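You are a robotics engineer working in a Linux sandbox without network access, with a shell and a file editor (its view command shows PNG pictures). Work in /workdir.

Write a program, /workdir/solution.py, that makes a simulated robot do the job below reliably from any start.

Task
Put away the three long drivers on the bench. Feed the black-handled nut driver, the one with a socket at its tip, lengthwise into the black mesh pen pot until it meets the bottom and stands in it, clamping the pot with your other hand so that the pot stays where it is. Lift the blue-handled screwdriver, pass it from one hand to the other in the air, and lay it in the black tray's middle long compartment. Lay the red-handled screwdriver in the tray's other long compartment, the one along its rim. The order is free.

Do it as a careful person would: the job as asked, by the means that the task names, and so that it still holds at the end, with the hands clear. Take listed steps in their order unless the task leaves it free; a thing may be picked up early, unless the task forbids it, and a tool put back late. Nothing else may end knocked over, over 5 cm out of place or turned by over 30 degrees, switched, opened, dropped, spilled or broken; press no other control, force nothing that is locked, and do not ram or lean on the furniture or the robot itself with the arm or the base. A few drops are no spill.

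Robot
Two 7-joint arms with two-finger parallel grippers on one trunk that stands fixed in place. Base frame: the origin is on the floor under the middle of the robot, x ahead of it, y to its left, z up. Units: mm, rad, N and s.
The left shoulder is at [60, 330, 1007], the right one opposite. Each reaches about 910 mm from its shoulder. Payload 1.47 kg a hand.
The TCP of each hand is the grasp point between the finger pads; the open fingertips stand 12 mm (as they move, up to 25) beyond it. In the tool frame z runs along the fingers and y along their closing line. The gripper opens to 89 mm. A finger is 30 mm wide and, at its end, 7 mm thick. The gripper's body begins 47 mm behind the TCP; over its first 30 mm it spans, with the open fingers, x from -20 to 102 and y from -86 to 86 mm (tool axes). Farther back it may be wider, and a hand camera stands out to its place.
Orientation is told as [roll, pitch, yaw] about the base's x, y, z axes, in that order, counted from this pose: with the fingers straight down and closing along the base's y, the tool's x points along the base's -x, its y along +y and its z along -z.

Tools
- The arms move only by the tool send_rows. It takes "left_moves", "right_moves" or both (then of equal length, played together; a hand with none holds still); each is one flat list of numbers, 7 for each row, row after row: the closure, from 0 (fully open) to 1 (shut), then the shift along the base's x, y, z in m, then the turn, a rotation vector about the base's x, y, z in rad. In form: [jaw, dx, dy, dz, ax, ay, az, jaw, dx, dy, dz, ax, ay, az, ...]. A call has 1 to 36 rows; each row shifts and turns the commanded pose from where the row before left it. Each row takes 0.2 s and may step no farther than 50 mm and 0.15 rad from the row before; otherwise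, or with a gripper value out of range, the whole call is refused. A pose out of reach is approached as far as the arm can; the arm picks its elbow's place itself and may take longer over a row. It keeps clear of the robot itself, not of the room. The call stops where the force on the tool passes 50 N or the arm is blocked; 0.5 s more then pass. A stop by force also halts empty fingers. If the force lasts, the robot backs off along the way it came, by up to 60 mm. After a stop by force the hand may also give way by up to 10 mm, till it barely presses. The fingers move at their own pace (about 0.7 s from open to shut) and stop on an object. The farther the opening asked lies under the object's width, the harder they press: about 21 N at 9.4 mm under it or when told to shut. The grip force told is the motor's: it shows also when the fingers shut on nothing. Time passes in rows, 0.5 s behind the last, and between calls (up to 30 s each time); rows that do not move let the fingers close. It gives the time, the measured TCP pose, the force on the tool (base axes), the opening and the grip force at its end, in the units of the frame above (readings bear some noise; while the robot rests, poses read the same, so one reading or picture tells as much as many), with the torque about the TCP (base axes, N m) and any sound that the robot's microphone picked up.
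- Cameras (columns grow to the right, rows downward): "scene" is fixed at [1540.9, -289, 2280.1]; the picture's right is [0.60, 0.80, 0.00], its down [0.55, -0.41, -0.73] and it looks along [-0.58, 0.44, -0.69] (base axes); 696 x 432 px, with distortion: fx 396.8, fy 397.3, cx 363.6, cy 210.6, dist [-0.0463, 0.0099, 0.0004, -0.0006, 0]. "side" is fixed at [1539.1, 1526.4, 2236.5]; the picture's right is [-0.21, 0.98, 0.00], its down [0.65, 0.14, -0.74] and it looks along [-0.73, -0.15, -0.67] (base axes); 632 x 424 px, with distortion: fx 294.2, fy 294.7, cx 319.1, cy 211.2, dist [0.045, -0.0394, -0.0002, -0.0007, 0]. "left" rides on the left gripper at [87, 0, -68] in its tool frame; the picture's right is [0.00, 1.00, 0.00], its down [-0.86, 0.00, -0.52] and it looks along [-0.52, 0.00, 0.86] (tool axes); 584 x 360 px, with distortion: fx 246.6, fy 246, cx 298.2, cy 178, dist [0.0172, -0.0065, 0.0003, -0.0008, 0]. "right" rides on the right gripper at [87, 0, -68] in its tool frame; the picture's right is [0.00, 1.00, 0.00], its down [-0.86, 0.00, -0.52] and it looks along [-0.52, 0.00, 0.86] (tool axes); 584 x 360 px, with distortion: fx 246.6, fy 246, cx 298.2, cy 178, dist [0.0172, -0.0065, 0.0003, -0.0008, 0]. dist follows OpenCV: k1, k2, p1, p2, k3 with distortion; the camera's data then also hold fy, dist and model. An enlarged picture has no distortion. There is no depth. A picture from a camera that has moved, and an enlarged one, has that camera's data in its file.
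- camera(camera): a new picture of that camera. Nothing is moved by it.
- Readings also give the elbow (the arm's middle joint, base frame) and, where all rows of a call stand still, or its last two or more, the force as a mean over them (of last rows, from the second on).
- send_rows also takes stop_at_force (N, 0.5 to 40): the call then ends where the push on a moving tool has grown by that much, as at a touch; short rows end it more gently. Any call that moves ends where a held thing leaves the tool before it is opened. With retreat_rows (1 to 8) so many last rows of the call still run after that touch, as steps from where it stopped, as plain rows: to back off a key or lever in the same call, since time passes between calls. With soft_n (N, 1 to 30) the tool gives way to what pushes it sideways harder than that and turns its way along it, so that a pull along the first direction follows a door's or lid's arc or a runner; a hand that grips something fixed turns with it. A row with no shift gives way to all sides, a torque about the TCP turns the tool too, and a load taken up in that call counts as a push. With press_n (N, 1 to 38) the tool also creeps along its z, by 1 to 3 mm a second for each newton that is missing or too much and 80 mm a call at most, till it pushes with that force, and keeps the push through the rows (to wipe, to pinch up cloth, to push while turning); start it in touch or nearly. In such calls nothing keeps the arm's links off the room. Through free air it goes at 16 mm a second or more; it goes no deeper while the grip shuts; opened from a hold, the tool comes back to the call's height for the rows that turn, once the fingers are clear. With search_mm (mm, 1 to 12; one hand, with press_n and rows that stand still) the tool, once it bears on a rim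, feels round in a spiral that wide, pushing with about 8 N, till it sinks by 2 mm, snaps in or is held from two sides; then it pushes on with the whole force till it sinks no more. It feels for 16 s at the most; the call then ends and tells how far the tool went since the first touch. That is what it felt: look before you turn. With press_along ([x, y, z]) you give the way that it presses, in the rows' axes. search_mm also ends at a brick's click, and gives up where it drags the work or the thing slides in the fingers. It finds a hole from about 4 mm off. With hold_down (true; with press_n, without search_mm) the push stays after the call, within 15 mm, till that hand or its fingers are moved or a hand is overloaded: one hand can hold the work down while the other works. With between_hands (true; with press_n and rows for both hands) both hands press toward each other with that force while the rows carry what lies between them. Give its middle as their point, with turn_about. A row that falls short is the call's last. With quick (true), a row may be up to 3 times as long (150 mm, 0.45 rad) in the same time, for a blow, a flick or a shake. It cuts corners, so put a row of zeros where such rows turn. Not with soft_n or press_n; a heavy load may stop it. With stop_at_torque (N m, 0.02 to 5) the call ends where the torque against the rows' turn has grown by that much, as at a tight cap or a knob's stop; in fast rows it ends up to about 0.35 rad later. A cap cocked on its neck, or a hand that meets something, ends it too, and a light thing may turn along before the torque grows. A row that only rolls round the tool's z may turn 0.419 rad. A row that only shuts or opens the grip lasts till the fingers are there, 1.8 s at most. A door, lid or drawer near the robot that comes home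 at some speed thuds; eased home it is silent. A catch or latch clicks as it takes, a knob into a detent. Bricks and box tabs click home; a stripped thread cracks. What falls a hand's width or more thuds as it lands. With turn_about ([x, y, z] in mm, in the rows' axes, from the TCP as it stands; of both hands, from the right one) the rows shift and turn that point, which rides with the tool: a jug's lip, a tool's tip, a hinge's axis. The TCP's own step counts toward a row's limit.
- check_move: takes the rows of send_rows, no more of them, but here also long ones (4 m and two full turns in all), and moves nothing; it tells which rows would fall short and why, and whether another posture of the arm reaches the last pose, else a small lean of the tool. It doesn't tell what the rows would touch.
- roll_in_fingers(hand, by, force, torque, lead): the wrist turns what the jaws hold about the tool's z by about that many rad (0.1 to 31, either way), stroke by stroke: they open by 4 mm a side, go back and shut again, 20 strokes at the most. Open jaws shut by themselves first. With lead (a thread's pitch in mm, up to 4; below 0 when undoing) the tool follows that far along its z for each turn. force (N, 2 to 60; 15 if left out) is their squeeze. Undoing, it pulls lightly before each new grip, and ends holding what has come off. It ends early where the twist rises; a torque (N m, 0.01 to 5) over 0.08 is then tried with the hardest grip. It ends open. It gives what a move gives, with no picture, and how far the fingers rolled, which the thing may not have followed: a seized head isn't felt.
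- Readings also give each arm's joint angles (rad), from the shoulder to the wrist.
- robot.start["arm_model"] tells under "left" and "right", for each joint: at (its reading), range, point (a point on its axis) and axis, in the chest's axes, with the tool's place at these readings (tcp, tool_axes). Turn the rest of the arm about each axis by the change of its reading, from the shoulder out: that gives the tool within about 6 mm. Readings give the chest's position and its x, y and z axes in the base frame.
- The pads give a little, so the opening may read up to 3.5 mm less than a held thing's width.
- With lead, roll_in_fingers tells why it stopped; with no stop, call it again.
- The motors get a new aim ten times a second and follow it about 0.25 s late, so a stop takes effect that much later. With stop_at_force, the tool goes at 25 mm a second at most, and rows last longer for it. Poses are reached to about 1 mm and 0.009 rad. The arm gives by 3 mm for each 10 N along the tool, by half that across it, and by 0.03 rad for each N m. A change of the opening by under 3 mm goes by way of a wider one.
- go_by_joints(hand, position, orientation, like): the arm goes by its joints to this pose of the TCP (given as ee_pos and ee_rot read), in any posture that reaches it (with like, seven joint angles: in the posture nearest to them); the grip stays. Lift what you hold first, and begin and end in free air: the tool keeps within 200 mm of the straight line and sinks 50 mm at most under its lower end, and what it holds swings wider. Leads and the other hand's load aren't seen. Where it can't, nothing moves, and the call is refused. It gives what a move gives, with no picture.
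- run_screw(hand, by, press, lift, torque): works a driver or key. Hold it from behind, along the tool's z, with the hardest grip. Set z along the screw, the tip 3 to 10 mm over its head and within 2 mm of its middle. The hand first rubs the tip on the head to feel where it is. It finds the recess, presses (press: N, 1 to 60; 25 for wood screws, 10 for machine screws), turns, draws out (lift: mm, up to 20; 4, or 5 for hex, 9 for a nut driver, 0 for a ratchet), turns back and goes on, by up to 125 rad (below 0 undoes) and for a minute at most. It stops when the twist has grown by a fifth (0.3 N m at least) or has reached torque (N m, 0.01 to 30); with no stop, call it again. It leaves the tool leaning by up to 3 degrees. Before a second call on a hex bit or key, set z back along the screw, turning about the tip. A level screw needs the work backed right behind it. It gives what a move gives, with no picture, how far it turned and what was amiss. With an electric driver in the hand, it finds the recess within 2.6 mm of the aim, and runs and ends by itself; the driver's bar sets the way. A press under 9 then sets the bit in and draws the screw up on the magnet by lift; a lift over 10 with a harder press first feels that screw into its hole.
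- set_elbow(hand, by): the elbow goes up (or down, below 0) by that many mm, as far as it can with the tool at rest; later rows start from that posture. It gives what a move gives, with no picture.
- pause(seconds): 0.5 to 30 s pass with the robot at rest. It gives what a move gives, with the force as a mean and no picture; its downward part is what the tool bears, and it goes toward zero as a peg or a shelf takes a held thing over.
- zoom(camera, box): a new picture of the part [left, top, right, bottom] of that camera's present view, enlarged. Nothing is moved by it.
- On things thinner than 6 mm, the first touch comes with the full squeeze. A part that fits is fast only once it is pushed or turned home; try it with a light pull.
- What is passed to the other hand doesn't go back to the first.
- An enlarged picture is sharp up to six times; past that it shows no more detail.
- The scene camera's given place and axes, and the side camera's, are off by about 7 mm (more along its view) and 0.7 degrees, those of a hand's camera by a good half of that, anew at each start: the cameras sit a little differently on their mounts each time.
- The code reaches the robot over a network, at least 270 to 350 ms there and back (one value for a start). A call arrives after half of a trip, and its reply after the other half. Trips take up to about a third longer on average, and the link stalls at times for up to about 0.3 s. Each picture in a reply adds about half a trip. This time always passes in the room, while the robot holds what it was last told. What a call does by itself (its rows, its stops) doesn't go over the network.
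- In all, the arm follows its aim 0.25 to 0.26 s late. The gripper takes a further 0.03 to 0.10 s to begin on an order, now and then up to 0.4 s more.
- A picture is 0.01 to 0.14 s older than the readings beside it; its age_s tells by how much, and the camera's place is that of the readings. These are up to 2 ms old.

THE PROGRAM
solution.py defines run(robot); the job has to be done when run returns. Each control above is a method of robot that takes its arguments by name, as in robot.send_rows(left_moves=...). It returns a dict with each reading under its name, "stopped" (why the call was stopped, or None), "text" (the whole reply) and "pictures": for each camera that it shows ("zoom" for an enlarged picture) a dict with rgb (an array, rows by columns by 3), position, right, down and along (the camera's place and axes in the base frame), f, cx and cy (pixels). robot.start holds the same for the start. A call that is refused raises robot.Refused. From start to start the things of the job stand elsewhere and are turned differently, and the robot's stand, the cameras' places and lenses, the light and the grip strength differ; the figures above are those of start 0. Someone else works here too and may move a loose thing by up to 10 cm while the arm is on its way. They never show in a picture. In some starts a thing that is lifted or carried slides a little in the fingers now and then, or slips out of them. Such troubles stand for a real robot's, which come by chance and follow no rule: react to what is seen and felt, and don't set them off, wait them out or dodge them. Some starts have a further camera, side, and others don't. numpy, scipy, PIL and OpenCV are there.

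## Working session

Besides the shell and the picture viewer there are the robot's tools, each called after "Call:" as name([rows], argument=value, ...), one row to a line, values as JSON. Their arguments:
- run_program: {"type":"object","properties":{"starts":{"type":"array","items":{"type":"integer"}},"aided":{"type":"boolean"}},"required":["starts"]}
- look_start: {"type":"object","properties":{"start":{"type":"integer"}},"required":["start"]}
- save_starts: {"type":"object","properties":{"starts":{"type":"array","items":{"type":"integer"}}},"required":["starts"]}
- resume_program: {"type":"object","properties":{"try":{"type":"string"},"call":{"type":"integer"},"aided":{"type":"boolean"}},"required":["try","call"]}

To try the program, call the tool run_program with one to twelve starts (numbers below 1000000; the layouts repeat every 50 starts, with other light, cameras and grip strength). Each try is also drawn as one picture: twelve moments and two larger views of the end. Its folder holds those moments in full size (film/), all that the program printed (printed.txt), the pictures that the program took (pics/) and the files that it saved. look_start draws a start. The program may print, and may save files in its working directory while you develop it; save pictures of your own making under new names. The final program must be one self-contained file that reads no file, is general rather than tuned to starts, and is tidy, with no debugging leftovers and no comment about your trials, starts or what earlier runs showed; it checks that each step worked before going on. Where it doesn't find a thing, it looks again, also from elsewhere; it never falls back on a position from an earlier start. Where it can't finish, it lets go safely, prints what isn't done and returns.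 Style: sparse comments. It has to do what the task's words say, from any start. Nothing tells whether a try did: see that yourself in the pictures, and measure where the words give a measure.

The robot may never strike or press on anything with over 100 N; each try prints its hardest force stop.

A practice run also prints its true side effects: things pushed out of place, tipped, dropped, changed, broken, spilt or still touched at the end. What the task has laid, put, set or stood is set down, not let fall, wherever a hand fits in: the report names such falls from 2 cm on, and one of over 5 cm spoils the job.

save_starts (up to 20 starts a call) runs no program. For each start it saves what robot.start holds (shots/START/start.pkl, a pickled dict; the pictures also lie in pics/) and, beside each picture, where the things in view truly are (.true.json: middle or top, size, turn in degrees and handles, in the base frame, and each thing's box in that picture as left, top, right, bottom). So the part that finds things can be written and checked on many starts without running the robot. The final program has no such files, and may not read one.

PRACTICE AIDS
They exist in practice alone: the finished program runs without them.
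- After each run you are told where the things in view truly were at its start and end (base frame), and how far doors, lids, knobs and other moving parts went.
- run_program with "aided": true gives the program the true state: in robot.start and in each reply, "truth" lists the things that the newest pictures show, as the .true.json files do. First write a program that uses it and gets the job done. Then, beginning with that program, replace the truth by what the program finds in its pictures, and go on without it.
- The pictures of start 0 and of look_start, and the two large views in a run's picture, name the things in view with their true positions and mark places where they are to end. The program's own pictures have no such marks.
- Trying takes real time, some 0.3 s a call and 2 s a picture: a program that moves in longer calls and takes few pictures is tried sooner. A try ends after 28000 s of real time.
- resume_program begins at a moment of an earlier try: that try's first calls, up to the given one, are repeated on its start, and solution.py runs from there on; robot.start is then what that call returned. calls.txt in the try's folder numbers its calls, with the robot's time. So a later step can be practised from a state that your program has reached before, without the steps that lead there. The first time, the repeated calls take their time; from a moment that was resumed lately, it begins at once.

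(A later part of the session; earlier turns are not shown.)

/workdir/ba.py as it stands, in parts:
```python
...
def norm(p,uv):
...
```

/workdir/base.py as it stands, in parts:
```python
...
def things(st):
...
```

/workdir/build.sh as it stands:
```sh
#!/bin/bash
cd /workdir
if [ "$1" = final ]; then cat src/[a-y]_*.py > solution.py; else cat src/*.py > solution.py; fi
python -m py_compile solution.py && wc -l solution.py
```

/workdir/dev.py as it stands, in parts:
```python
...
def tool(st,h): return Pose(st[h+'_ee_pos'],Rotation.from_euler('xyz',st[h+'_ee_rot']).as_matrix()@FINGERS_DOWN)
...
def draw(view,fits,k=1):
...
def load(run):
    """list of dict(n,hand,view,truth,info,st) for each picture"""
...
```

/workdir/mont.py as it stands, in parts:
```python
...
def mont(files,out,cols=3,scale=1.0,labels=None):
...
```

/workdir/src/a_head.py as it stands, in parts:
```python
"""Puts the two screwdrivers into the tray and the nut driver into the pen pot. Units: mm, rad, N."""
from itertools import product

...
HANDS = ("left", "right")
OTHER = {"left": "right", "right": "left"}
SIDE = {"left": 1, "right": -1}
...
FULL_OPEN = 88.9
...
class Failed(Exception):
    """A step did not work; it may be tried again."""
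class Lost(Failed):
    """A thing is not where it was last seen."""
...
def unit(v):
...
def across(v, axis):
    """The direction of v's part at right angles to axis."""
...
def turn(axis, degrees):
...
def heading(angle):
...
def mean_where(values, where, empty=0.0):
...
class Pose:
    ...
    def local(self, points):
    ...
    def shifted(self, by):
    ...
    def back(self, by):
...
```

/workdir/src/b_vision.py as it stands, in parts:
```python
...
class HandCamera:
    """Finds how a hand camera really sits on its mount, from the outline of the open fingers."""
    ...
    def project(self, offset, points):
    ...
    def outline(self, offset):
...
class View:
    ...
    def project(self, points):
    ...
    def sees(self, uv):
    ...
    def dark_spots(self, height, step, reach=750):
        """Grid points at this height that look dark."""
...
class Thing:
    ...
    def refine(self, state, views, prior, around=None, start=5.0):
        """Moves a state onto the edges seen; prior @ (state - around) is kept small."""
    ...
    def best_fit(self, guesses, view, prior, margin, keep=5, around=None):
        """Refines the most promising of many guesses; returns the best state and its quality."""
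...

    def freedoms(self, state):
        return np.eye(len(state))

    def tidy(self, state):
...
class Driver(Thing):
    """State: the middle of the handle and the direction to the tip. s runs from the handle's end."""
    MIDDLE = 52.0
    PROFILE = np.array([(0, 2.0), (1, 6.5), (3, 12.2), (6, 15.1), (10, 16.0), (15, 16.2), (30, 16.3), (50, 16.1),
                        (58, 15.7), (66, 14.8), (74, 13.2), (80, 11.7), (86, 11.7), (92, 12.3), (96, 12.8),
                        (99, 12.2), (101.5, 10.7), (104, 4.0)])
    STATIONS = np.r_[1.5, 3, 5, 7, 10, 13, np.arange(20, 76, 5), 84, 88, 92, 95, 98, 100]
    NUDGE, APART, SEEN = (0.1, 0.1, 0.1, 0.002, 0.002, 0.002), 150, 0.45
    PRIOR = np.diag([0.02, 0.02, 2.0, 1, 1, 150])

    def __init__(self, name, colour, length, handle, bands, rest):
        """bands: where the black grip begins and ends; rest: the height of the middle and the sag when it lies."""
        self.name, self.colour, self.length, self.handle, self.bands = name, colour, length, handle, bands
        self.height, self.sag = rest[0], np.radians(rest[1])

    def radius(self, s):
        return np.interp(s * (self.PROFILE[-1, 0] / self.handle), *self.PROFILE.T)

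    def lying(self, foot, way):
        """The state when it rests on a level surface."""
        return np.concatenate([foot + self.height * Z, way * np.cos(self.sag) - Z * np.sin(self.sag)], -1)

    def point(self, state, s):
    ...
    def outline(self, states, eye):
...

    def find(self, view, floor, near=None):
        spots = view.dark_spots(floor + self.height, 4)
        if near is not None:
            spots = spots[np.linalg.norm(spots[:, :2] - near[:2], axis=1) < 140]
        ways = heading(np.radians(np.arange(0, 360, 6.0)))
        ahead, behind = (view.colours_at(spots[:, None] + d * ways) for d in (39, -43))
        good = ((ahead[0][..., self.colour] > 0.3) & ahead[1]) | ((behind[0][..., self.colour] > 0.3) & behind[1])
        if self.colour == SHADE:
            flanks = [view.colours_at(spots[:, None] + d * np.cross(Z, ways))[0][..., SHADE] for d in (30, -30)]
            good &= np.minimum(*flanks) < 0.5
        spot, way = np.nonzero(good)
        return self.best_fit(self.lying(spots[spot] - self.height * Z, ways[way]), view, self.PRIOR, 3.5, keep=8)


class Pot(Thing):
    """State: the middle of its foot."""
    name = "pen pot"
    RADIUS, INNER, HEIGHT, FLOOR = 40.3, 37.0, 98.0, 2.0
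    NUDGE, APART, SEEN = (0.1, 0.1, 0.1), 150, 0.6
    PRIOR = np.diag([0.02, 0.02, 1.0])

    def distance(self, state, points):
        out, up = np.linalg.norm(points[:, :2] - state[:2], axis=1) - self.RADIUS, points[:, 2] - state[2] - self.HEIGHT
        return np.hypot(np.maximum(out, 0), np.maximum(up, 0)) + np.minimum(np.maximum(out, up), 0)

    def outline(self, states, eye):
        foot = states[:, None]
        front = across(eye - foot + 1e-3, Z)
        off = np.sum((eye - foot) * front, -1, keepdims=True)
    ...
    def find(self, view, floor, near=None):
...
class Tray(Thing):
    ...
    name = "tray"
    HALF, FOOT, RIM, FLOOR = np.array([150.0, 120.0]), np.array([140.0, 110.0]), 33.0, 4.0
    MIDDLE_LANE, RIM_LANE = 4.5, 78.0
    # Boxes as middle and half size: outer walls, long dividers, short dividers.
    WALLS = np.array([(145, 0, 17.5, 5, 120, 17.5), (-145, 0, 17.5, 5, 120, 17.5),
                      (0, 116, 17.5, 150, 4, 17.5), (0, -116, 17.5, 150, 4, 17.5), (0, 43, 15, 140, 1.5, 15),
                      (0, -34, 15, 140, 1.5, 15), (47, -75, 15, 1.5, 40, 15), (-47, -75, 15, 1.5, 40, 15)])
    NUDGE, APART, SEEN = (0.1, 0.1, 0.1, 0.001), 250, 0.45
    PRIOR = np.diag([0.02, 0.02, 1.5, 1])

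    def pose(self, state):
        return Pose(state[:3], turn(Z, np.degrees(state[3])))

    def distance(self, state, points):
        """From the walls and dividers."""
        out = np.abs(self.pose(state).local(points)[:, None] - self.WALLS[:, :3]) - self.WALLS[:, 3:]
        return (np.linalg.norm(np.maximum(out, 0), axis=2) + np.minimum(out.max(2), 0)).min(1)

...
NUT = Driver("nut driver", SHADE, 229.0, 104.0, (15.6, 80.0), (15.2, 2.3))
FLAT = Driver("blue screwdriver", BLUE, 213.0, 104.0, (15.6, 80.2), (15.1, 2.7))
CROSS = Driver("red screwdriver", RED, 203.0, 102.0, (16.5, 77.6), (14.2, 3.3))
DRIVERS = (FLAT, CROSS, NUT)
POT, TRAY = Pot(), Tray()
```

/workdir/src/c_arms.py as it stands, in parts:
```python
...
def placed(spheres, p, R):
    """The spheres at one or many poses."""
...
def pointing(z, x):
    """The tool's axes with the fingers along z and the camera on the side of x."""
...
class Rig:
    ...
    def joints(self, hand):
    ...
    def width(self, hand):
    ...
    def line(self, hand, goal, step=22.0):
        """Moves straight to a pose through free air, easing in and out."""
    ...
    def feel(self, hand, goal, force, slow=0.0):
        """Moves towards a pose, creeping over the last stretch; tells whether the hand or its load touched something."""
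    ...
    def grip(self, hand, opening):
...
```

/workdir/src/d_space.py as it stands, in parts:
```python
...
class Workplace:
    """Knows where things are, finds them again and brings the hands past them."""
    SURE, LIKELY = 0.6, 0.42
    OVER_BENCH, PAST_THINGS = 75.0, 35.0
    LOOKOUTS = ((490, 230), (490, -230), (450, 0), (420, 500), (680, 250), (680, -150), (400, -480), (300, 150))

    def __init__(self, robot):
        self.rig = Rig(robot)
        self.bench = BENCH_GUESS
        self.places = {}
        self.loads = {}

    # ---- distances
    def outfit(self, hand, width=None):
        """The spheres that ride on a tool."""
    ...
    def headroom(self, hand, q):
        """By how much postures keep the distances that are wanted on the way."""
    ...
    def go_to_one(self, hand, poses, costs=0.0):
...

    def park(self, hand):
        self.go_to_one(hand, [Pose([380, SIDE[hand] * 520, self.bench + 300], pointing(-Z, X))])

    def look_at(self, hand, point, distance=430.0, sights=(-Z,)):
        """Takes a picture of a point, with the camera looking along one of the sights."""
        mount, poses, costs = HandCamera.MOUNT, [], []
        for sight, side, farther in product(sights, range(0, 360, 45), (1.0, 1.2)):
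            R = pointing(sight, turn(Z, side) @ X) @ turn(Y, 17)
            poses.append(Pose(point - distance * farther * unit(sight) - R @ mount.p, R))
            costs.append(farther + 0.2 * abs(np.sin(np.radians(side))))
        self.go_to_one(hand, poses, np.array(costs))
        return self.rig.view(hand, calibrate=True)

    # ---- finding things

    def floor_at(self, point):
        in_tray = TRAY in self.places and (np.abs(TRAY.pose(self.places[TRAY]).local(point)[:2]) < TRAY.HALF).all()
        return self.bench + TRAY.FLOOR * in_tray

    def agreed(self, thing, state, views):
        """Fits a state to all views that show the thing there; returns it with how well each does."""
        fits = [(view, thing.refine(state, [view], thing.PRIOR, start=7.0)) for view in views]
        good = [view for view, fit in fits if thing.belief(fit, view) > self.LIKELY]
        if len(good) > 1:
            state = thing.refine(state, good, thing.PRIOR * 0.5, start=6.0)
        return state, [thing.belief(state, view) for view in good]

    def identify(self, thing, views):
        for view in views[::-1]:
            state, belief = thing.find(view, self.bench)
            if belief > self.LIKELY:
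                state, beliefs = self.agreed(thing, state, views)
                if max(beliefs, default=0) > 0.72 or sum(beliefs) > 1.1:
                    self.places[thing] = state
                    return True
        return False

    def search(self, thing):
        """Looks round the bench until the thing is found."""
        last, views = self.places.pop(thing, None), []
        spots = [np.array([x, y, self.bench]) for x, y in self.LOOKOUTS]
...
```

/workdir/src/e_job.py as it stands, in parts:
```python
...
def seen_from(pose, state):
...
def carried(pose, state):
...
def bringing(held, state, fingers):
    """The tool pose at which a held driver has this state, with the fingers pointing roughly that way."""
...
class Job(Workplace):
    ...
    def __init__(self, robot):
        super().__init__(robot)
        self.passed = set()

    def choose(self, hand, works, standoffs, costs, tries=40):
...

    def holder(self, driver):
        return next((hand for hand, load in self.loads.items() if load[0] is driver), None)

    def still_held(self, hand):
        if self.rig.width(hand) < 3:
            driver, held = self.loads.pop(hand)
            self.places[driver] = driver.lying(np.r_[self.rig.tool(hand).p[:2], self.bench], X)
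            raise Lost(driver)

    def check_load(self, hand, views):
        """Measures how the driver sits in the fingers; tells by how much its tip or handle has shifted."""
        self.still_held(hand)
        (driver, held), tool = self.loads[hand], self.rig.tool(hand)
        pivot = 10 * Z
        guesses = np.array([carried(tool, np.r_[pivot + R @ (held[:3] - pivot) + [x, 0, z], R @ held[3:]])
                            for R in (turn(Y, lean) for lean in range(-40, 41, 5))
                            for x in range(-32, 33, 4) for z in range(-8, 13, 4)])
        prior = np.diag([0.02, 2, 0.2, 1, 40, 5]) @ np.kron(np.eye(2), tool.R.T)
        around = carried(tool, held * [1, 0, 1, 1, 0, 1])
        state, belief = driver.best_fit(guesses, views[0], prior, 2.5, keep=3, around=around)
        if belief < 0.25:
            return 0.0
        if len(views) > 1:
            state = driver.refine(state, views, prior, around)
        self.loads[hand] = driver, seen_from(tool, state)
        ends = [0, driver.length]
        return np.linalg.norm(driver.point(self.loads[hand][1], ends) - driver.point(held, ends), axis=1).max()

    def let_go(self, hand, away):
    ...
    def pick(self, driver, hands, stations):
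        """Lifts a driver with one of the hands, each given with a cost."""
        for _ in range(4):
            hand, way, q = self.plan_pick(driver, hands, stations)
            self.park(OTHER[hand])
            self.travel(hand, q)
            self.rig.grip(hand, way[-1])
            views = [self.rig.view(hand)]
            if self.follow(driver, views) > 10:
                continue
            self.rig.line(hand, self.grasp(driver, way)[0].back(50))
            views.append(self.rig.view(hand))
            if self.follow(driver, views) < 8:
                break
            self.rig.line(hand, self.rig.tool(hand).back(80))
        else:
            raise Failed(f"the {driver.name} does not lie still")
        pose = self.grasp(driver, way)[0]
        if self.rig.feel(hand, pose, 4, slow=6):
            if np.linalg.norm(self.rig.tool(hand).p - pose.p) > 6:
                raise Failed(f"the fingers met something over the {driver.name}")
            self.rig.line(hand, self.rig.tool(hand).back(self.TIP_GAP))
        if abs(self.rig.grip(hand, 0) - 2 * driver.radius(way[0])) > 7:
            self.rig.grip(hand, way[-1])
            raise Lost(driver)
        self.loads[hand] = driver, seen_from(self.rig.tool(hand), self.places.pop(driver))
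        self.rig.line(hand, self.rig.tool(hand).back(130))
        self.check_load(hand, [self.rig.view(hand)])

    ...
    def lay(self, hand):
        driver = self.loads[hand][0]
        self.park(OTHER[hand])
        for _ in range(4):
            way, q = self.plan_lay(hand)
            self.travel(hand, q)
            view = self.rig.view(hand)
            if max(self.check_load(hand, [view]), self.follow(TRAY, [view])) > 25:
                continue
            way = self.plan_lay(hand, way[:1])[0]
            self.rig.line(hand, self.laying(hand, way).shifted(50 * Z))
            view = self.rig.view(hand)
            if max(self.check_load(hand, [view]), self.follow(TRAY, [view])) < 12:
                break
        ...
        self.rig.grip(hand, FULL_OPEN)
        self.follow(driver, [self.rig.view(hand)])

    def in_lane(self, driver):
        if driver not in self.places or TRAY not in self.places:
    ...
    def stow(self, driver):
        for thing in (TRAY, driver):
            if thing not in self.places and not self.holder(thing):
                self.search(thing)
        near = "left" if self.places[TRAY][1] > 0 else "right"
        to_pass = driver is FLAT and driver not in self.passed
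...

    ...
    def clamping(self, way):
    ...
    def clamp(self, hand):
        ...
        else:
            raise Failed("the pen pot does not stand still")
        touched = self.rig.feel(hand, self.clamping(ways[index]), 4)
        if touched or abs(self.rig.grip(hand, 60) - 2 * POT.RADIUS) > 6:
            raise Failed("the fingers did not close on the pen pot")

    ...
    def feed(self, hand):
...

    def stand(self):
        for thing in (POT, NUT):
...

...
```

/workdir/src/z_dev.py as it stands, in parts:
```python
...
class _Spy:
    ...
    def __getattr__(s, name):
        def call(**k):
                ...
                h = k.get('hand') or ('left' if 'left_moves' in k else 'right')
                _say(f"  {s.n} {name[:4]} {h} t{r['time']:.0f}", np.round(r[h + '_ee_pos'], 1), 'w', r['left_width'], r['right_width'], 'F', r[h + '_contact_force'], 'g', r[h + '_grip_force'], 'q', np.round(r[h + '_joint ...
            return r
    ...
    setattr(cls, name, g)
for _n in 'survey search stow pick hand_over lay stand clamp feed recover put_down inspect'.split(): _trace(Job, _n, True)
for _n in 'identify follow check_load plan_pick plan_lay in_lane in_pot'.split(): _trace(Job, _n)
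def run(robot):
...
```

```bash
cd /workdir; cat runs/009_start0/trace.txt | cut -c1-220 | head -40; cat > t_show.py <<'E'
from dev import *
P=load(sys.argv[1]); want=[int(a) for a in sys.argv[2:]]
ims=[];lab=[]
TH={t.name:t for t in (*DRIVERS,POT,TRAY)}
for p in P:
    if p['n'] in want or not want:
        nx=p['next']; fits=[(TH[k],x) for k,x in nx['places'].items()]
        fits+=[(TH[d],carried(tool(p['st'],h),x)) for h,(d,x) in nx['loads'].items()]
        ims.append(draw(p['view'],fits)); lab.append(f"{p['n']} {p['hand']} {'/'.join(p['info'].get('where',[])[-1:])}")
mont(ims,'v/a.png',min(len(ims),3 if len(ims)<=12 else 4),labels=lab,scale=1 if len(ims)<=12 else .8)
E
python t_show.py 009_start0 8 10 14
```

```text
> survey()
  1 go_b left t2 [ 535.   274.5 1089.7] w 88.9 88.9 F [-1.2, -0.3, -0.4] g 0.1 q [ 0.   0.2  0.   1.4  0.2  1.7 -2.3] 
  2 camera left
  3 go_b right t5 [ 534.6 -274.4 1090.5] w 88.9 88.9 F [-0.1, 0.2, 0.0] g 0.1 q [-0.   0.2  0.   1.4  0.2  1.7 -2.3] 
  4 camera right
= identify(blue screwdriver,[View,View,View,View]) -> True [548.99 165.12 764.8    0.01   1.    -0.04] cpu0.5
= identify(red screwdriver,[View,View,View,View]) -> True [466.45 229.49 764.39   0.05  -1.    -0.06] cpu0.4
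= identify(nut driver,[View,View,View,View]) -> True [634.83 394.49 765.03  -0.05  -1.    -0.04] cpu2.4
= identify(pen pot,[View,View,View,View]) -> True [609.75 -15.14 749.17] cpu0.3
= identify(tray,[View,View,View,View]) -> True [ 548.02 -320.13  748.98    0.  ] cpu0.8
> stow(red screwdriver)
> pick(red screwdriver,{'right': 0, 'left': 4},[89.00,33.00])
= plan_pick(red screwdriver,{'right': 0, 'left': 4},[89.00,33.00]) -> [right,[89.00,-1,0,0,40.35],[ 0.78  0.68  0.16  1.27 -0.07  1.15 -0.69]]  cpu0.1
  5 go_b left t13 [ 379.7  519.7 1049.6] w 88.9 88.9 F [0.5, 0.6, 0.5] g 0.0 q [-0.4 -0.4 -0.1  2.2 -0.   1.3 -0.5] 
  6 go_b right t16 [468.3 184.7 908.1] w 88.9 88.9 F [-0.5, 0.7, -0.9] g 0.0 q [ 0.8  0.7  0.2  1.3 -0.1  1.2 -0.7] 
  7 send right t18 [468.5 184.3 908. ] w 88.9 40.4 F [0.3, -0.3, -0.6] g 0.0 q [ 0.8  0.7  0.2  1.3 -0.1  1.2 -0.7] 
  8 camera right
= follow(red screwdriver,[View]) -> 1.21 [467.63 229.35 764.33   0.05  -1.    -0.06] cpu0.0
  9 send right t21 [469.4 188.9 828.2] w 88.9 40.4 F [-1.3, 0.2, 0.1] g 0.0 q [ 0.8  0.8  0.2  1.3 -0.1  1.  -0.7] 
  10 camera right
= follow(red screwdriver,[View,View]) -> 0.88 [467.54 229.37 764.28   0.04  -1.    -0.04] cpu0.1
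  11 send right t25 [469.  191.1 777.1] w 88.9 40.4 F [1.1, -0.1, 0.3] g 0.2 q [ 0.8  0.9  0.1  1.3 -0.1  0.9 -0.7] 
  12 send right t27 [469.  191.1 777.2] w 88.9 27.2 F [0.3, -0.4, -0.5] g 20.8 q [ 0.8  0.9  0.1  1.3 -0.1  0.9 -0.7] 
  13 send right t30 [469.9 185.8 908. ] w 88.9 27.2 F [-0.3, 0.2, -0.9] g 21.0 q [ 0.8  0.7  0.2  1.2 -0.1  1.2 -0.7] 
  14 camera right
= check_load(right,[View]) -> 0.85 [37.78  0.19 14.53 -1.   -0.    0.  ] cpu0.1
> lay(right)
  15 go_b left t32 [ 380.4  520.3 1049.6] w 88.9 27.2 F [0.0, 0.0, 0.5] g 0.0 q [-0.4 -0.4 -0.1  2.2 -0.   1.3 -0.5] 
= plan_lay(right) -> [[-1,0,0,0],[ 0.14  0.15  0.04  2.05 -0.02  0.89  0.19]]  cpu0.1
  16 go_b right t34 [ 559.1 -241.6  909.6] w 88.9 0.0 F [-0.1, -0.1, 0.2] g 14.8 q [ 0.2  0.1  0.   2.1 -0.   0.9  0.2] stopped (right hand): the held thing left the tool; the commanded pose is now the measured one
! lay(right) Failed('the right arm was stopped (stopped (right hand): the held thing left the tool; the commanded pose is now the measured one)')
! stow(red screwdriver) Failed('the right arm was stopped (stopped (right hand): the held thing left the tool; the commanded pose is now the measured one)')
Traceback (most recent call last):
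  File "solution.py", line 1297, in run
    try: job.run()
         ~~~~~~~^^
  File "solution.py", line 1236, in run
    step()
    ~~~~^^
  File "solution.py", line 1235, in <lambda>
```

View /workdir/v/a.png

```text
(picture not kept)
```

```bash
cd /workdir; python - <<'E'
s=open('src/d_space.py').read()
a=s.index('    def park(self, hand):')
s=s[:a]+'''    def park(self, hand):
        pose = Pose([380, SIDE[hand] * 520, self.bench + 300], pointing(-Z, X))
        if np.linalg.norm(self.rig.tool(hand).p - pose.p) > 20:
            self.go_to_one(hand, [pose])

    def look_at(self, hand, point, distance=430.0, sights=(-Z,)):
        """Takes a picture of a point, with the camera looking along one of the sights."""
        mount, poses, costs = HandCamera.MOUNT, [], []
        for (rank, sight), side, farther in product(enumerate(sights), range(0, 360, 45), (1.0, 1.2)):
            R = pointing(sight, turn(Z, side) @ X) @ turn(Y, 17)
            poses.append(Pose(point - distance * farther * unit(sight) - R @ mount.p, R))
            costs.append(rank + farther + abs(np.sin(np.radians(side))))
        self.go_to_one(hand, poses, np.array(costs))
        return self.rig.view(hand, calibrate=True)

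    # ---- finding things

    def floor_at(self, point):
        in_tray = TRAY in self.places and (np.abs(TRAY.pose(self.places[TRAY]).local(point)[:2]) < TRAY.HALF).all()
        return self.bench + TRAY.FLOOR * in_tray

    def fit(self, thing, state, views):
        """Refines a state and tells how well each view agrees. A driver lies flat unless it plainly does not."""
        fits = [thing.refine(state, views, thing.LOOSE, start=7.0)]
        if thing in DRIVERS:
            middle, eye = fits[0][:3], views[-1].eye
            floor = self.floor_at(middle)
            middle = eye + (middle - eye) * (floor + thing.height - eye[2]) / min(middle[2] - eye[2], -1)
            flat = thing.lying(np.r_[middle[:2], floor], across(fits[0][3:], Z))
            fits.append(thing.refine(flat, views, thing.PRIOR))
        beliefs = np.array([[thing.belief(fit, view) for view in views] for fit in fits])
        best = -1 if beliefs[-1].mean() > beliefs[0].mean() - 0.08 else 0
        return fits[best], beliefs[best]

    def candidates(self, thing, view, near=None):
        """Where a view may show a thing, the likelier ways of resting first."""
        if thing not in DRIVERS:
            yield thing.find(view, self.bench, near)
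            return
        yield thing.find(view, self.bench if near is None else self.floor_at(near[:3]), near)
        if POT in self.places and (near is None or near[2] > self.bench + 60):
            yield thing.find_standing(view, self.places[POT])
        for rise, sag in ((30, 0), (14, 14), (14, -10)):
            yield thing.find(view, self.bench + rise, near, sag)

    def identify(self, thing, views, ways=1):
        """Notes the place on which the views agree best, if they agree well enough."""
        best, score = None, 0.0
        for view in views[::-1]:
            for state, belief in islice(self.candidates(thing, view), ways):
                if belief < 0.3:
                    continue
                agreeing = [v for v in views if v is view
                            or thing.belief(thing.refine(state, [v], thing.LOOSE, start=9.0), v) > self.LIKELY]
                state, beliefs = self.fit(thing, state, agreeing)
                total = max(beliefs.max() * 1.4, beliefs[beliefs > self.LIKELY].sum())
                if total > score:
                    best, score = state, total
                if score > 1.5:
                    break
            if score > 1.5:
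                break
        if score > 1.0:
            self.places[thing] = best
        return score > 1.0

    def forget(self, thing):
        if thing in self.places:
            self.hints[thing] = self.places.pop(thing)[:2]

    def search(self, thing):
        """Looks round the bench, nearest to where it was last, until the thing is found."""
        spots, views = np.array(self.LOOKOUTS, float), []
        if thing in self.hints:
            spots = np.r_[spots, [np.clip(self.hints[thing], [350, -550], [700, 600])]]
            spots = spots[np.argsort(np.linalg.norm(spots - self.hints[thing], axis=1))]
        for spot in spots:
            hand = min(HANDS, key=lambda h: 1000 * (h in self.loads) - SIDE[h] * np.clip(spot[1], -400, 400))
            try:
                self.park(OTHER[hand])
                self.rig.grip(hand, 0 if hand in self.loads else FULL_OPEN)
                views.append(self.look_at(hand, np.r_[spot, self.bench]))
            except Failed:
                continue
            self.refresh(views[-1])
            if self.identify(thing, views[-2:], ways=1 if len(views) < 2 else 5):
                return
        raise Failed(f"the {thing.name} was not found")

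    def locate(self, *things):
        for thing in things:
            if thing not in self.places and not self.holder(thing):
                self.search(thing)

    def follow(self, thing, views, least=LIKELY):
        """Brings a thing's place up to date from the last view; tells how far off it was."""
        old = self.places[thing]
        state, (belief,) = self.fit(thing, old, views[-1:])
        for other, other_belief in self.candidates(thing, views[-1], old) if belief < self.SURE else ():
            if other_belief > belief + 0.1:
                state, (belief,) = self.fit(thing, other, views[-1:])
            if belief >= self.SURE:
                break
        if belief < least:
            raise Lost(thing)
        if len(views) > 1 and thing.apart(state, old) < 8:
            state = self.fit(thing, state, views)[0]
        self.places[thing] = state
        return thing.apart(state, old)

    def refresh(self, view, without=()):
        """Looks after the things that this view should show; tells whether one has moved."""
        moved = False
        for thing, state in list(self.places.items()):
            if thing not in without and thing.in_view(state, view) and thing.belief(state, view) < 0.3:
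                with suppress(Lost):
                    moved |= self.follow(thing, [view], self.SURE) > 8
        return moved

    def survey(self):
        start = self.rig.robot.start["pictures"]
        views = [self.rig.view(hand, start.get(hand), calibrate=True) for hand in HANDS]
        for hand, (x, y) in zip(HANDS, self.LOOKOUTS):
            with suppress(Failed):
                views.append(self.look_at(hand, np.array([x, y, self.bench])))
        for thing in (TRAY, POT, *DRIVERS):
            self.identify(thing, views)
'''
s=s.replace("SURE, LIKELY = 0.6, 0.42","SURE, LIKELY = 0.66, 0.42")
s=s.replace('''        self.places = {}
        self.loads = {}
''','''        self.places, self.hints, self.loads = {}, {}, {}

    def holder(self, thing):
        return next((hand for hand, load in self.loads.items() if load[0] is thing), None)
''')
open('src/d_space.py','w').write(s)

s=open('src/a_head.py').read()
s=s.replace("from itertools import product","from contextlib import suppress\nfrom itertools import islice, product")
open('src/a_head.py','w').write(s)

s=open('src/b_vision.py').read()
s=s.replace('''    def freedoms(self, state):
        return np.eye(len(state))
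''','''    def in_view(self, state, view):
        points, _, _, _, valid = self.outline(state[None], view.eye)
        return mean_where(view.sees(view.project(points)), valid)[0] > 0.7 and np.linalg.norm(state[:3] - view.eye) < 600

    def apart(self, state, other):
        """The difference between two states, as a length."""
        return np.linalg.norm((state - other) / self.NUDGE) * self.NUDGE[0]

    def freedoms(self, state):
        return np.eye(len(state))
''')
s=s.replace("    PRIOR = np.diag([0.02, 0.02, 2.0, 1, 1, 150])\n","    PRIOR, LOOSE = np.diag([0.02, 0.02, 2.0, 1, 1, 150]), np.diag([0.02, 0.02, 0.08, 1, 1, 5])\n")
s=s.replace("    PRIOR = np.diag([0.02, 0.02, 1.0])\n","    PRIOR = LOOSE = np.diag([0.02, 0.02, 1.0])\n")
s=s.replace("    PRIOR = np.diag([0.02, 0.02, 1.5, 1])\n","    PRIOR = LOOSE = np.diag([0.02, 0.02, 1.5, 1])\n")
s=s.replace('''    def lying(self, foot, way):
        """The state when it rests on a level surface."""
        return np.concatenate([foot + self.height * Z, way * np.cos(self.sag) - Z * np.sin(self.sag)], -1)
''','''    def lying(self, foot, way, sag=0.0):
        """The state when it rests on a level surface, or sags by so many degrees more."""
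        sag = self.sag + np.radians(sag)
        return np.concatenate([foot + self.height * Z, way * np.cos(sag) - Z * np.sin(sag)], -1)
''')
s=s.replace("def find(self, view, floor, near=None):\n        spots = view.dark_spots(floor + self.height, 4)","def find(self, view, floor, near=None, sag=None):\n        spots = view.dark_spots(floor + self.height, 4)")
s=s.replace('''        return self.best_fit(self.lying(spots[spot] - self.height * Z, ways[way]), view, self.PRIOR, 3.5, keep=8)
''','''        guesses = self.lying(spots[spot] - self.height * Z, ways[way], sag or 0.0)
        return self.best_fit(guesses, view, self.PRIOR if sag is None else self.LOOSE, 3.5, keep=8)

    def find_standing(self, view, pot):
        span, reach = np.arange(-100, 101, 3.5), self.length - self.MIDDLE
        ring = heading(np.radians(np.arange(0, 360, 60.0)))
        tips = pot + Pot.FLOOR * Z + np.r_[[0 * Z], 14 * ring, 28 * ring]
        ups = np.array([(x, y, np.sqrt(reach ** 2 - x * x - y * y)) for x, y in product(span, span) if np.hypot(x, y) < 100])
        tips, ups = np.repeat(tips, len(ups), 0), np.tile(ups, (len(tips), 1))
        through = np.linalg.norm((tips + ups * Pot.HEIGHT / ups[:, 2:] - pot)[:, :2], axis=1) < Pot.INNER
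        return self.best_fit(np.c_[tips + ups, -ups / reach][through], view, self.STANDING, 3.5)
''')
s=s.replace("np.diag([0.02, 0.02, 0.08, 1, 1, 5])\n","np.diag([0.02, 0.02, 0.08, 1, 1, 5])\n    STANDING = np.diag([0.05, 0.05, 0.5, 8, 8, 8])\n")
open('src/b_vision.py','w').write(s)

s=open('src/e_job.py').read()
a=s.index("    def holder(self, driver):"); b=s.index("    def check_load(")
s=s[:a]+'''    def still_held(self, hand):
        if self.rig.width(hand) < 3:
            driver = self.loads.pop(hand)[0]
            self.hints[driver] = self.rig.tool(hand).p[:2]
            raise Failed(f"the {driver.name} has slipped out of the {hand} hand")

'''+s[b:]
s=s.replace("        self.passed = set()\n","        self.passed, self.done, self.origins, self.clamper = set(), set(), {}, None\n")
s=s.replace('''            if self.follow(driver, views) > 10:
                continue
''','''            if max(self.follow(driver, views), 99 * self.refresh(views[-1], [driver])) > 10:
                continue
''')
s=s.replace('''            if self.follow(driver, views) < 8:
''','''            if self.follow(driver, views) < 8 and not self.refresh(views[-1], [driver]):
''')
s=s.replace('''        self.loads[hand] = driver, seen_from(self.rig.tool(hand), self.places.pop(driver))
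        self.rig.line(hand, self.rig.tool(hand).back(130))
''','''        self.origins.setdefault(driver, self.places[driver])
        self.loads[hand] = driver, seen_from(self.rig.tool(hand), self.places.pop(driver))
        self.rig.line(hand, self.rig.tool(hand).shifted(130 * Z))
''')
s=s.replace('''        self.follow(driver, [self.rig.view(hand)])

    def in_lane''','''        self.follow(driver, [self.rig.view(hand)], 0.3)
        if not self.in_lane(driver):
            raise Failed(f"the {driver.name} does not lie in its compartment")

    def in_lane''')
s=s.replace('''        for thing in (TRAY, driver):
            if thing not in self.places and not self.holder(thing):
                self.search(thing)
''','''        self.locate(TRAY, driver)
''')
s=s.replace('''        touched = self.rig.feel(hand, self.clamping(ways[index]), 4)
''','''        self.clamper = hand
        touched = self.rig.feel(hand, self.clamping(ways[index]), 4)
''')
a=s.index("    def stand(self):")
s=s[:a]+'''    def unclamp(self):
        hand, self.clamper = self.clamper, None
        self.rig.grip(hand, FULL_OPEN)
        self.rig.line(hand, self.rig.tool(hand).back(100))

    def in_pot(self):
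        if NUT not in self.places or POT not in self.places:
            return False
        tip = NUT.point(self.places[NUT], NUT.length) - self.places[POT]
        return bool(np.hypot(*tip[:2]) < POT.INNER + 15 and tip[2] < 22 and self.places[NUT][5] < -0.7)

    def stand(self):
        self.locate(POT, NUT)
        if not self.holder(NUT):
            self.pick(NUT, {"left": 0, "right": 6}, (self.BARREL,))
        hand = self.holder(NUT)
        self.clamp(OTHER[hand])
        self.feed(hand)
        self.unclamp()
        self.park(hand)
        sights = [turn(Z, swing) @ [0, 0.7 * SIDE[hand], -1] for swing in (0, 30, -30)]
        view = self.look_at(OTHER[hand], self.places[POT] + 130 * Z, 280, sights)
        self.follow(POT, [view])
        self.follow(NUT, [view], 0.3)
        if not self.in_pot():
            raise Failed("the nut driver does not stand in the pen pot")

    # ---- when something goes wrong

    def withdraw(self):
        """Brings both hands out from between the things."""
        for hand in list(self.loads):
            with suppress(Failed):
                self.still_held(hand)
        for hand in sorted(HANDS, key=lambda h: (h in self.loads) + 2 * (h == self.clamper)):
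            short = -self.headroom(hand, self.rig.joints(hand)[None])[0]
            with suppress(Failed):
                if hand == self.clamper:
                    self.unclamp()
                elif hand in self.loads and short > 5:
                    self.rig.line(hand, self.rig.tool(hand).shifted(140 * Z))
                elif short > 5:
                    self.rig.line(hand, self.rig.tool(hand).back(90).shifted(20 * Z))

    def put_back(self, hand):
        """Lays a held driver where it was first picked up."""
        driver, held = self.loads[hand]
        origin = self.origins[driver]
        pose = bringing(held, origin, -Z)
        if pose.R[2, 2] > -0.8:
            pose = Pose(origin[:3], pointing(-Z, origin[3:]))
        spheres = placed(self.outfit(hand), pose.p, pose.R)
        pose = pose.shifted((self.bench - (spheres[:, 2] - spheres[:, 3]).min()) * Z)
        self.park(OTHER[hand])
        self.go_to_one(hand, [pose.shifted(110 * Z)])
        self.rig.feel(hand, pose.shifted(-15 * Z), 3, slow=24)
        self.let_go(hand, 130)

    def put_away(self, driver):
        for attempt in range(6):
            try:
                if attempt >= 3 and self.holder(driver):
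                    self.put_back(self.holder(driver))
                self.stand() if driver is NUT else self.stow(driver)
                self.done.add(driver)
                return
            except Failed as failure:
                print(f"Trying again: {failure}.")
                self.withdraw()
                if isinstance(failure, Lost):
                    self.forget(failure.thing)
        if self.holder(driver):
            with suppress(Failed):
                self.put_back(self.holder(driver))

    def run(self):
        self.survey()
        for driver in (CROSS, FLAT, NUT):
            self.put_away(driver)
        for hand in HANDS:
            with suppress(Failed):
                self.park(hand)
        for driver in DRIVERS:
            if driver not in self.done:
                print(f"Not done: the {driver.name} is not put away.")


def run(robot):
    Job(robot).run()
'''
open('src/e_job.py','w').write(s)
s=open('src/z_dev.py').read()
s=s.replace("recover put_down inspect","withdraw put_back inspect").replace("'identify follow","'identify refresh follow")
s=s.replace("r['stopped'] or '')","(r['stopped'] or '')[:90])")
open('src/z_dev.py','w').write(s)
E
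./build.sh
```

```text
1443 solution.py
```

Call:
run_program(starts=[0], aided=true)

```text
start 0: the program ran to its end; ended at 404 s after 198 calls; force stops 0; side effects: none; picture: runs/010_start0/film.png
truly, at the start (base frame, mm): pen pot middle [610.0, -15.0, 799.0], turned 78.0 degrees; nut driver middle [633.0, 333.0, 765.0], turned -93.0 degrees; instrument stand middle [124.0, 2170.0, 1025.0], turned 0.0 degrees; flat screwdriver middle [550.0, 220.0, 765.0], turned 90.0 degrees; tool tray top [550.0, -316.0, 754.0], turned 0.0 degrees; cross screwdriver middle [470.0, 179.0, 765.0], turned -87.0 degrees; tool tray top [550.0, -243.0, 754.0], turned 0.0 degrees; tool tray middle [550.0, -320.0, 767.0], turned 0.0 degrees
truly, at the end (base frame, mm): pen pot middle [609.0, -12.0, 799.0], turned 79.0 degrees; nut driver middle [629.0, 337.0, 765.0], turned -92.0 degrees; instrument stand middle [124.0, 2170.0, 1025.0], turned 0.0 degrees; flat screwdriver middle [553.0, -314.0, 762.0], turned 2.0 degrees; tool tray top [550.0, -313.0, 754.0], turned 0.0 degrees; cross screwdriver middle [549.0, -236.0, 769.0], turned -179.0 degrees; tool tray top [550.0, -240.0, 754.0], turned 0.0 degrees; tool tray middle [550.0, -317.0, 767.0], turned 0.0 degrees
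truly, parts that move: green multimeter dial turns from -90 (shut) to 90 (open) degrees: -90 at the start, -90 to -90 on the way, -90 at the end; top bench drawer slides from 0 (shut) to 360 (open) mm: 0 at the start, 0 to 0 on the way, 0 at the end
solution.py:251: RuntimeWarning: invalid value encountered in divide
  return mean_where(ramp(fall, 0.03, 0.25), seen) * ramp(seen.sum(1) / valid.sum(1), 0.1, self.SEEN)
Trying again: the left arm was stopped (stopped (left hand): the held thing left the tool; the commanded pose is now the measured one).
Trying again: go_by_joints was refused: it found no way there; nothing moved.
Trying again: go_by_joints was refused: it found no way there; nothing moved.
Trying again: go_by_joints was refused: it found no way there; nothing moved.
Trying again: go_by_joints was refused: it found no way there; nothing moved.
Trying again: go_by_joints was refused: it found no way there; nothing moved.
Trying again: go_by_joints was refused: it found no way there; nothing moved.
Not done: the nut driver is not put away.
```

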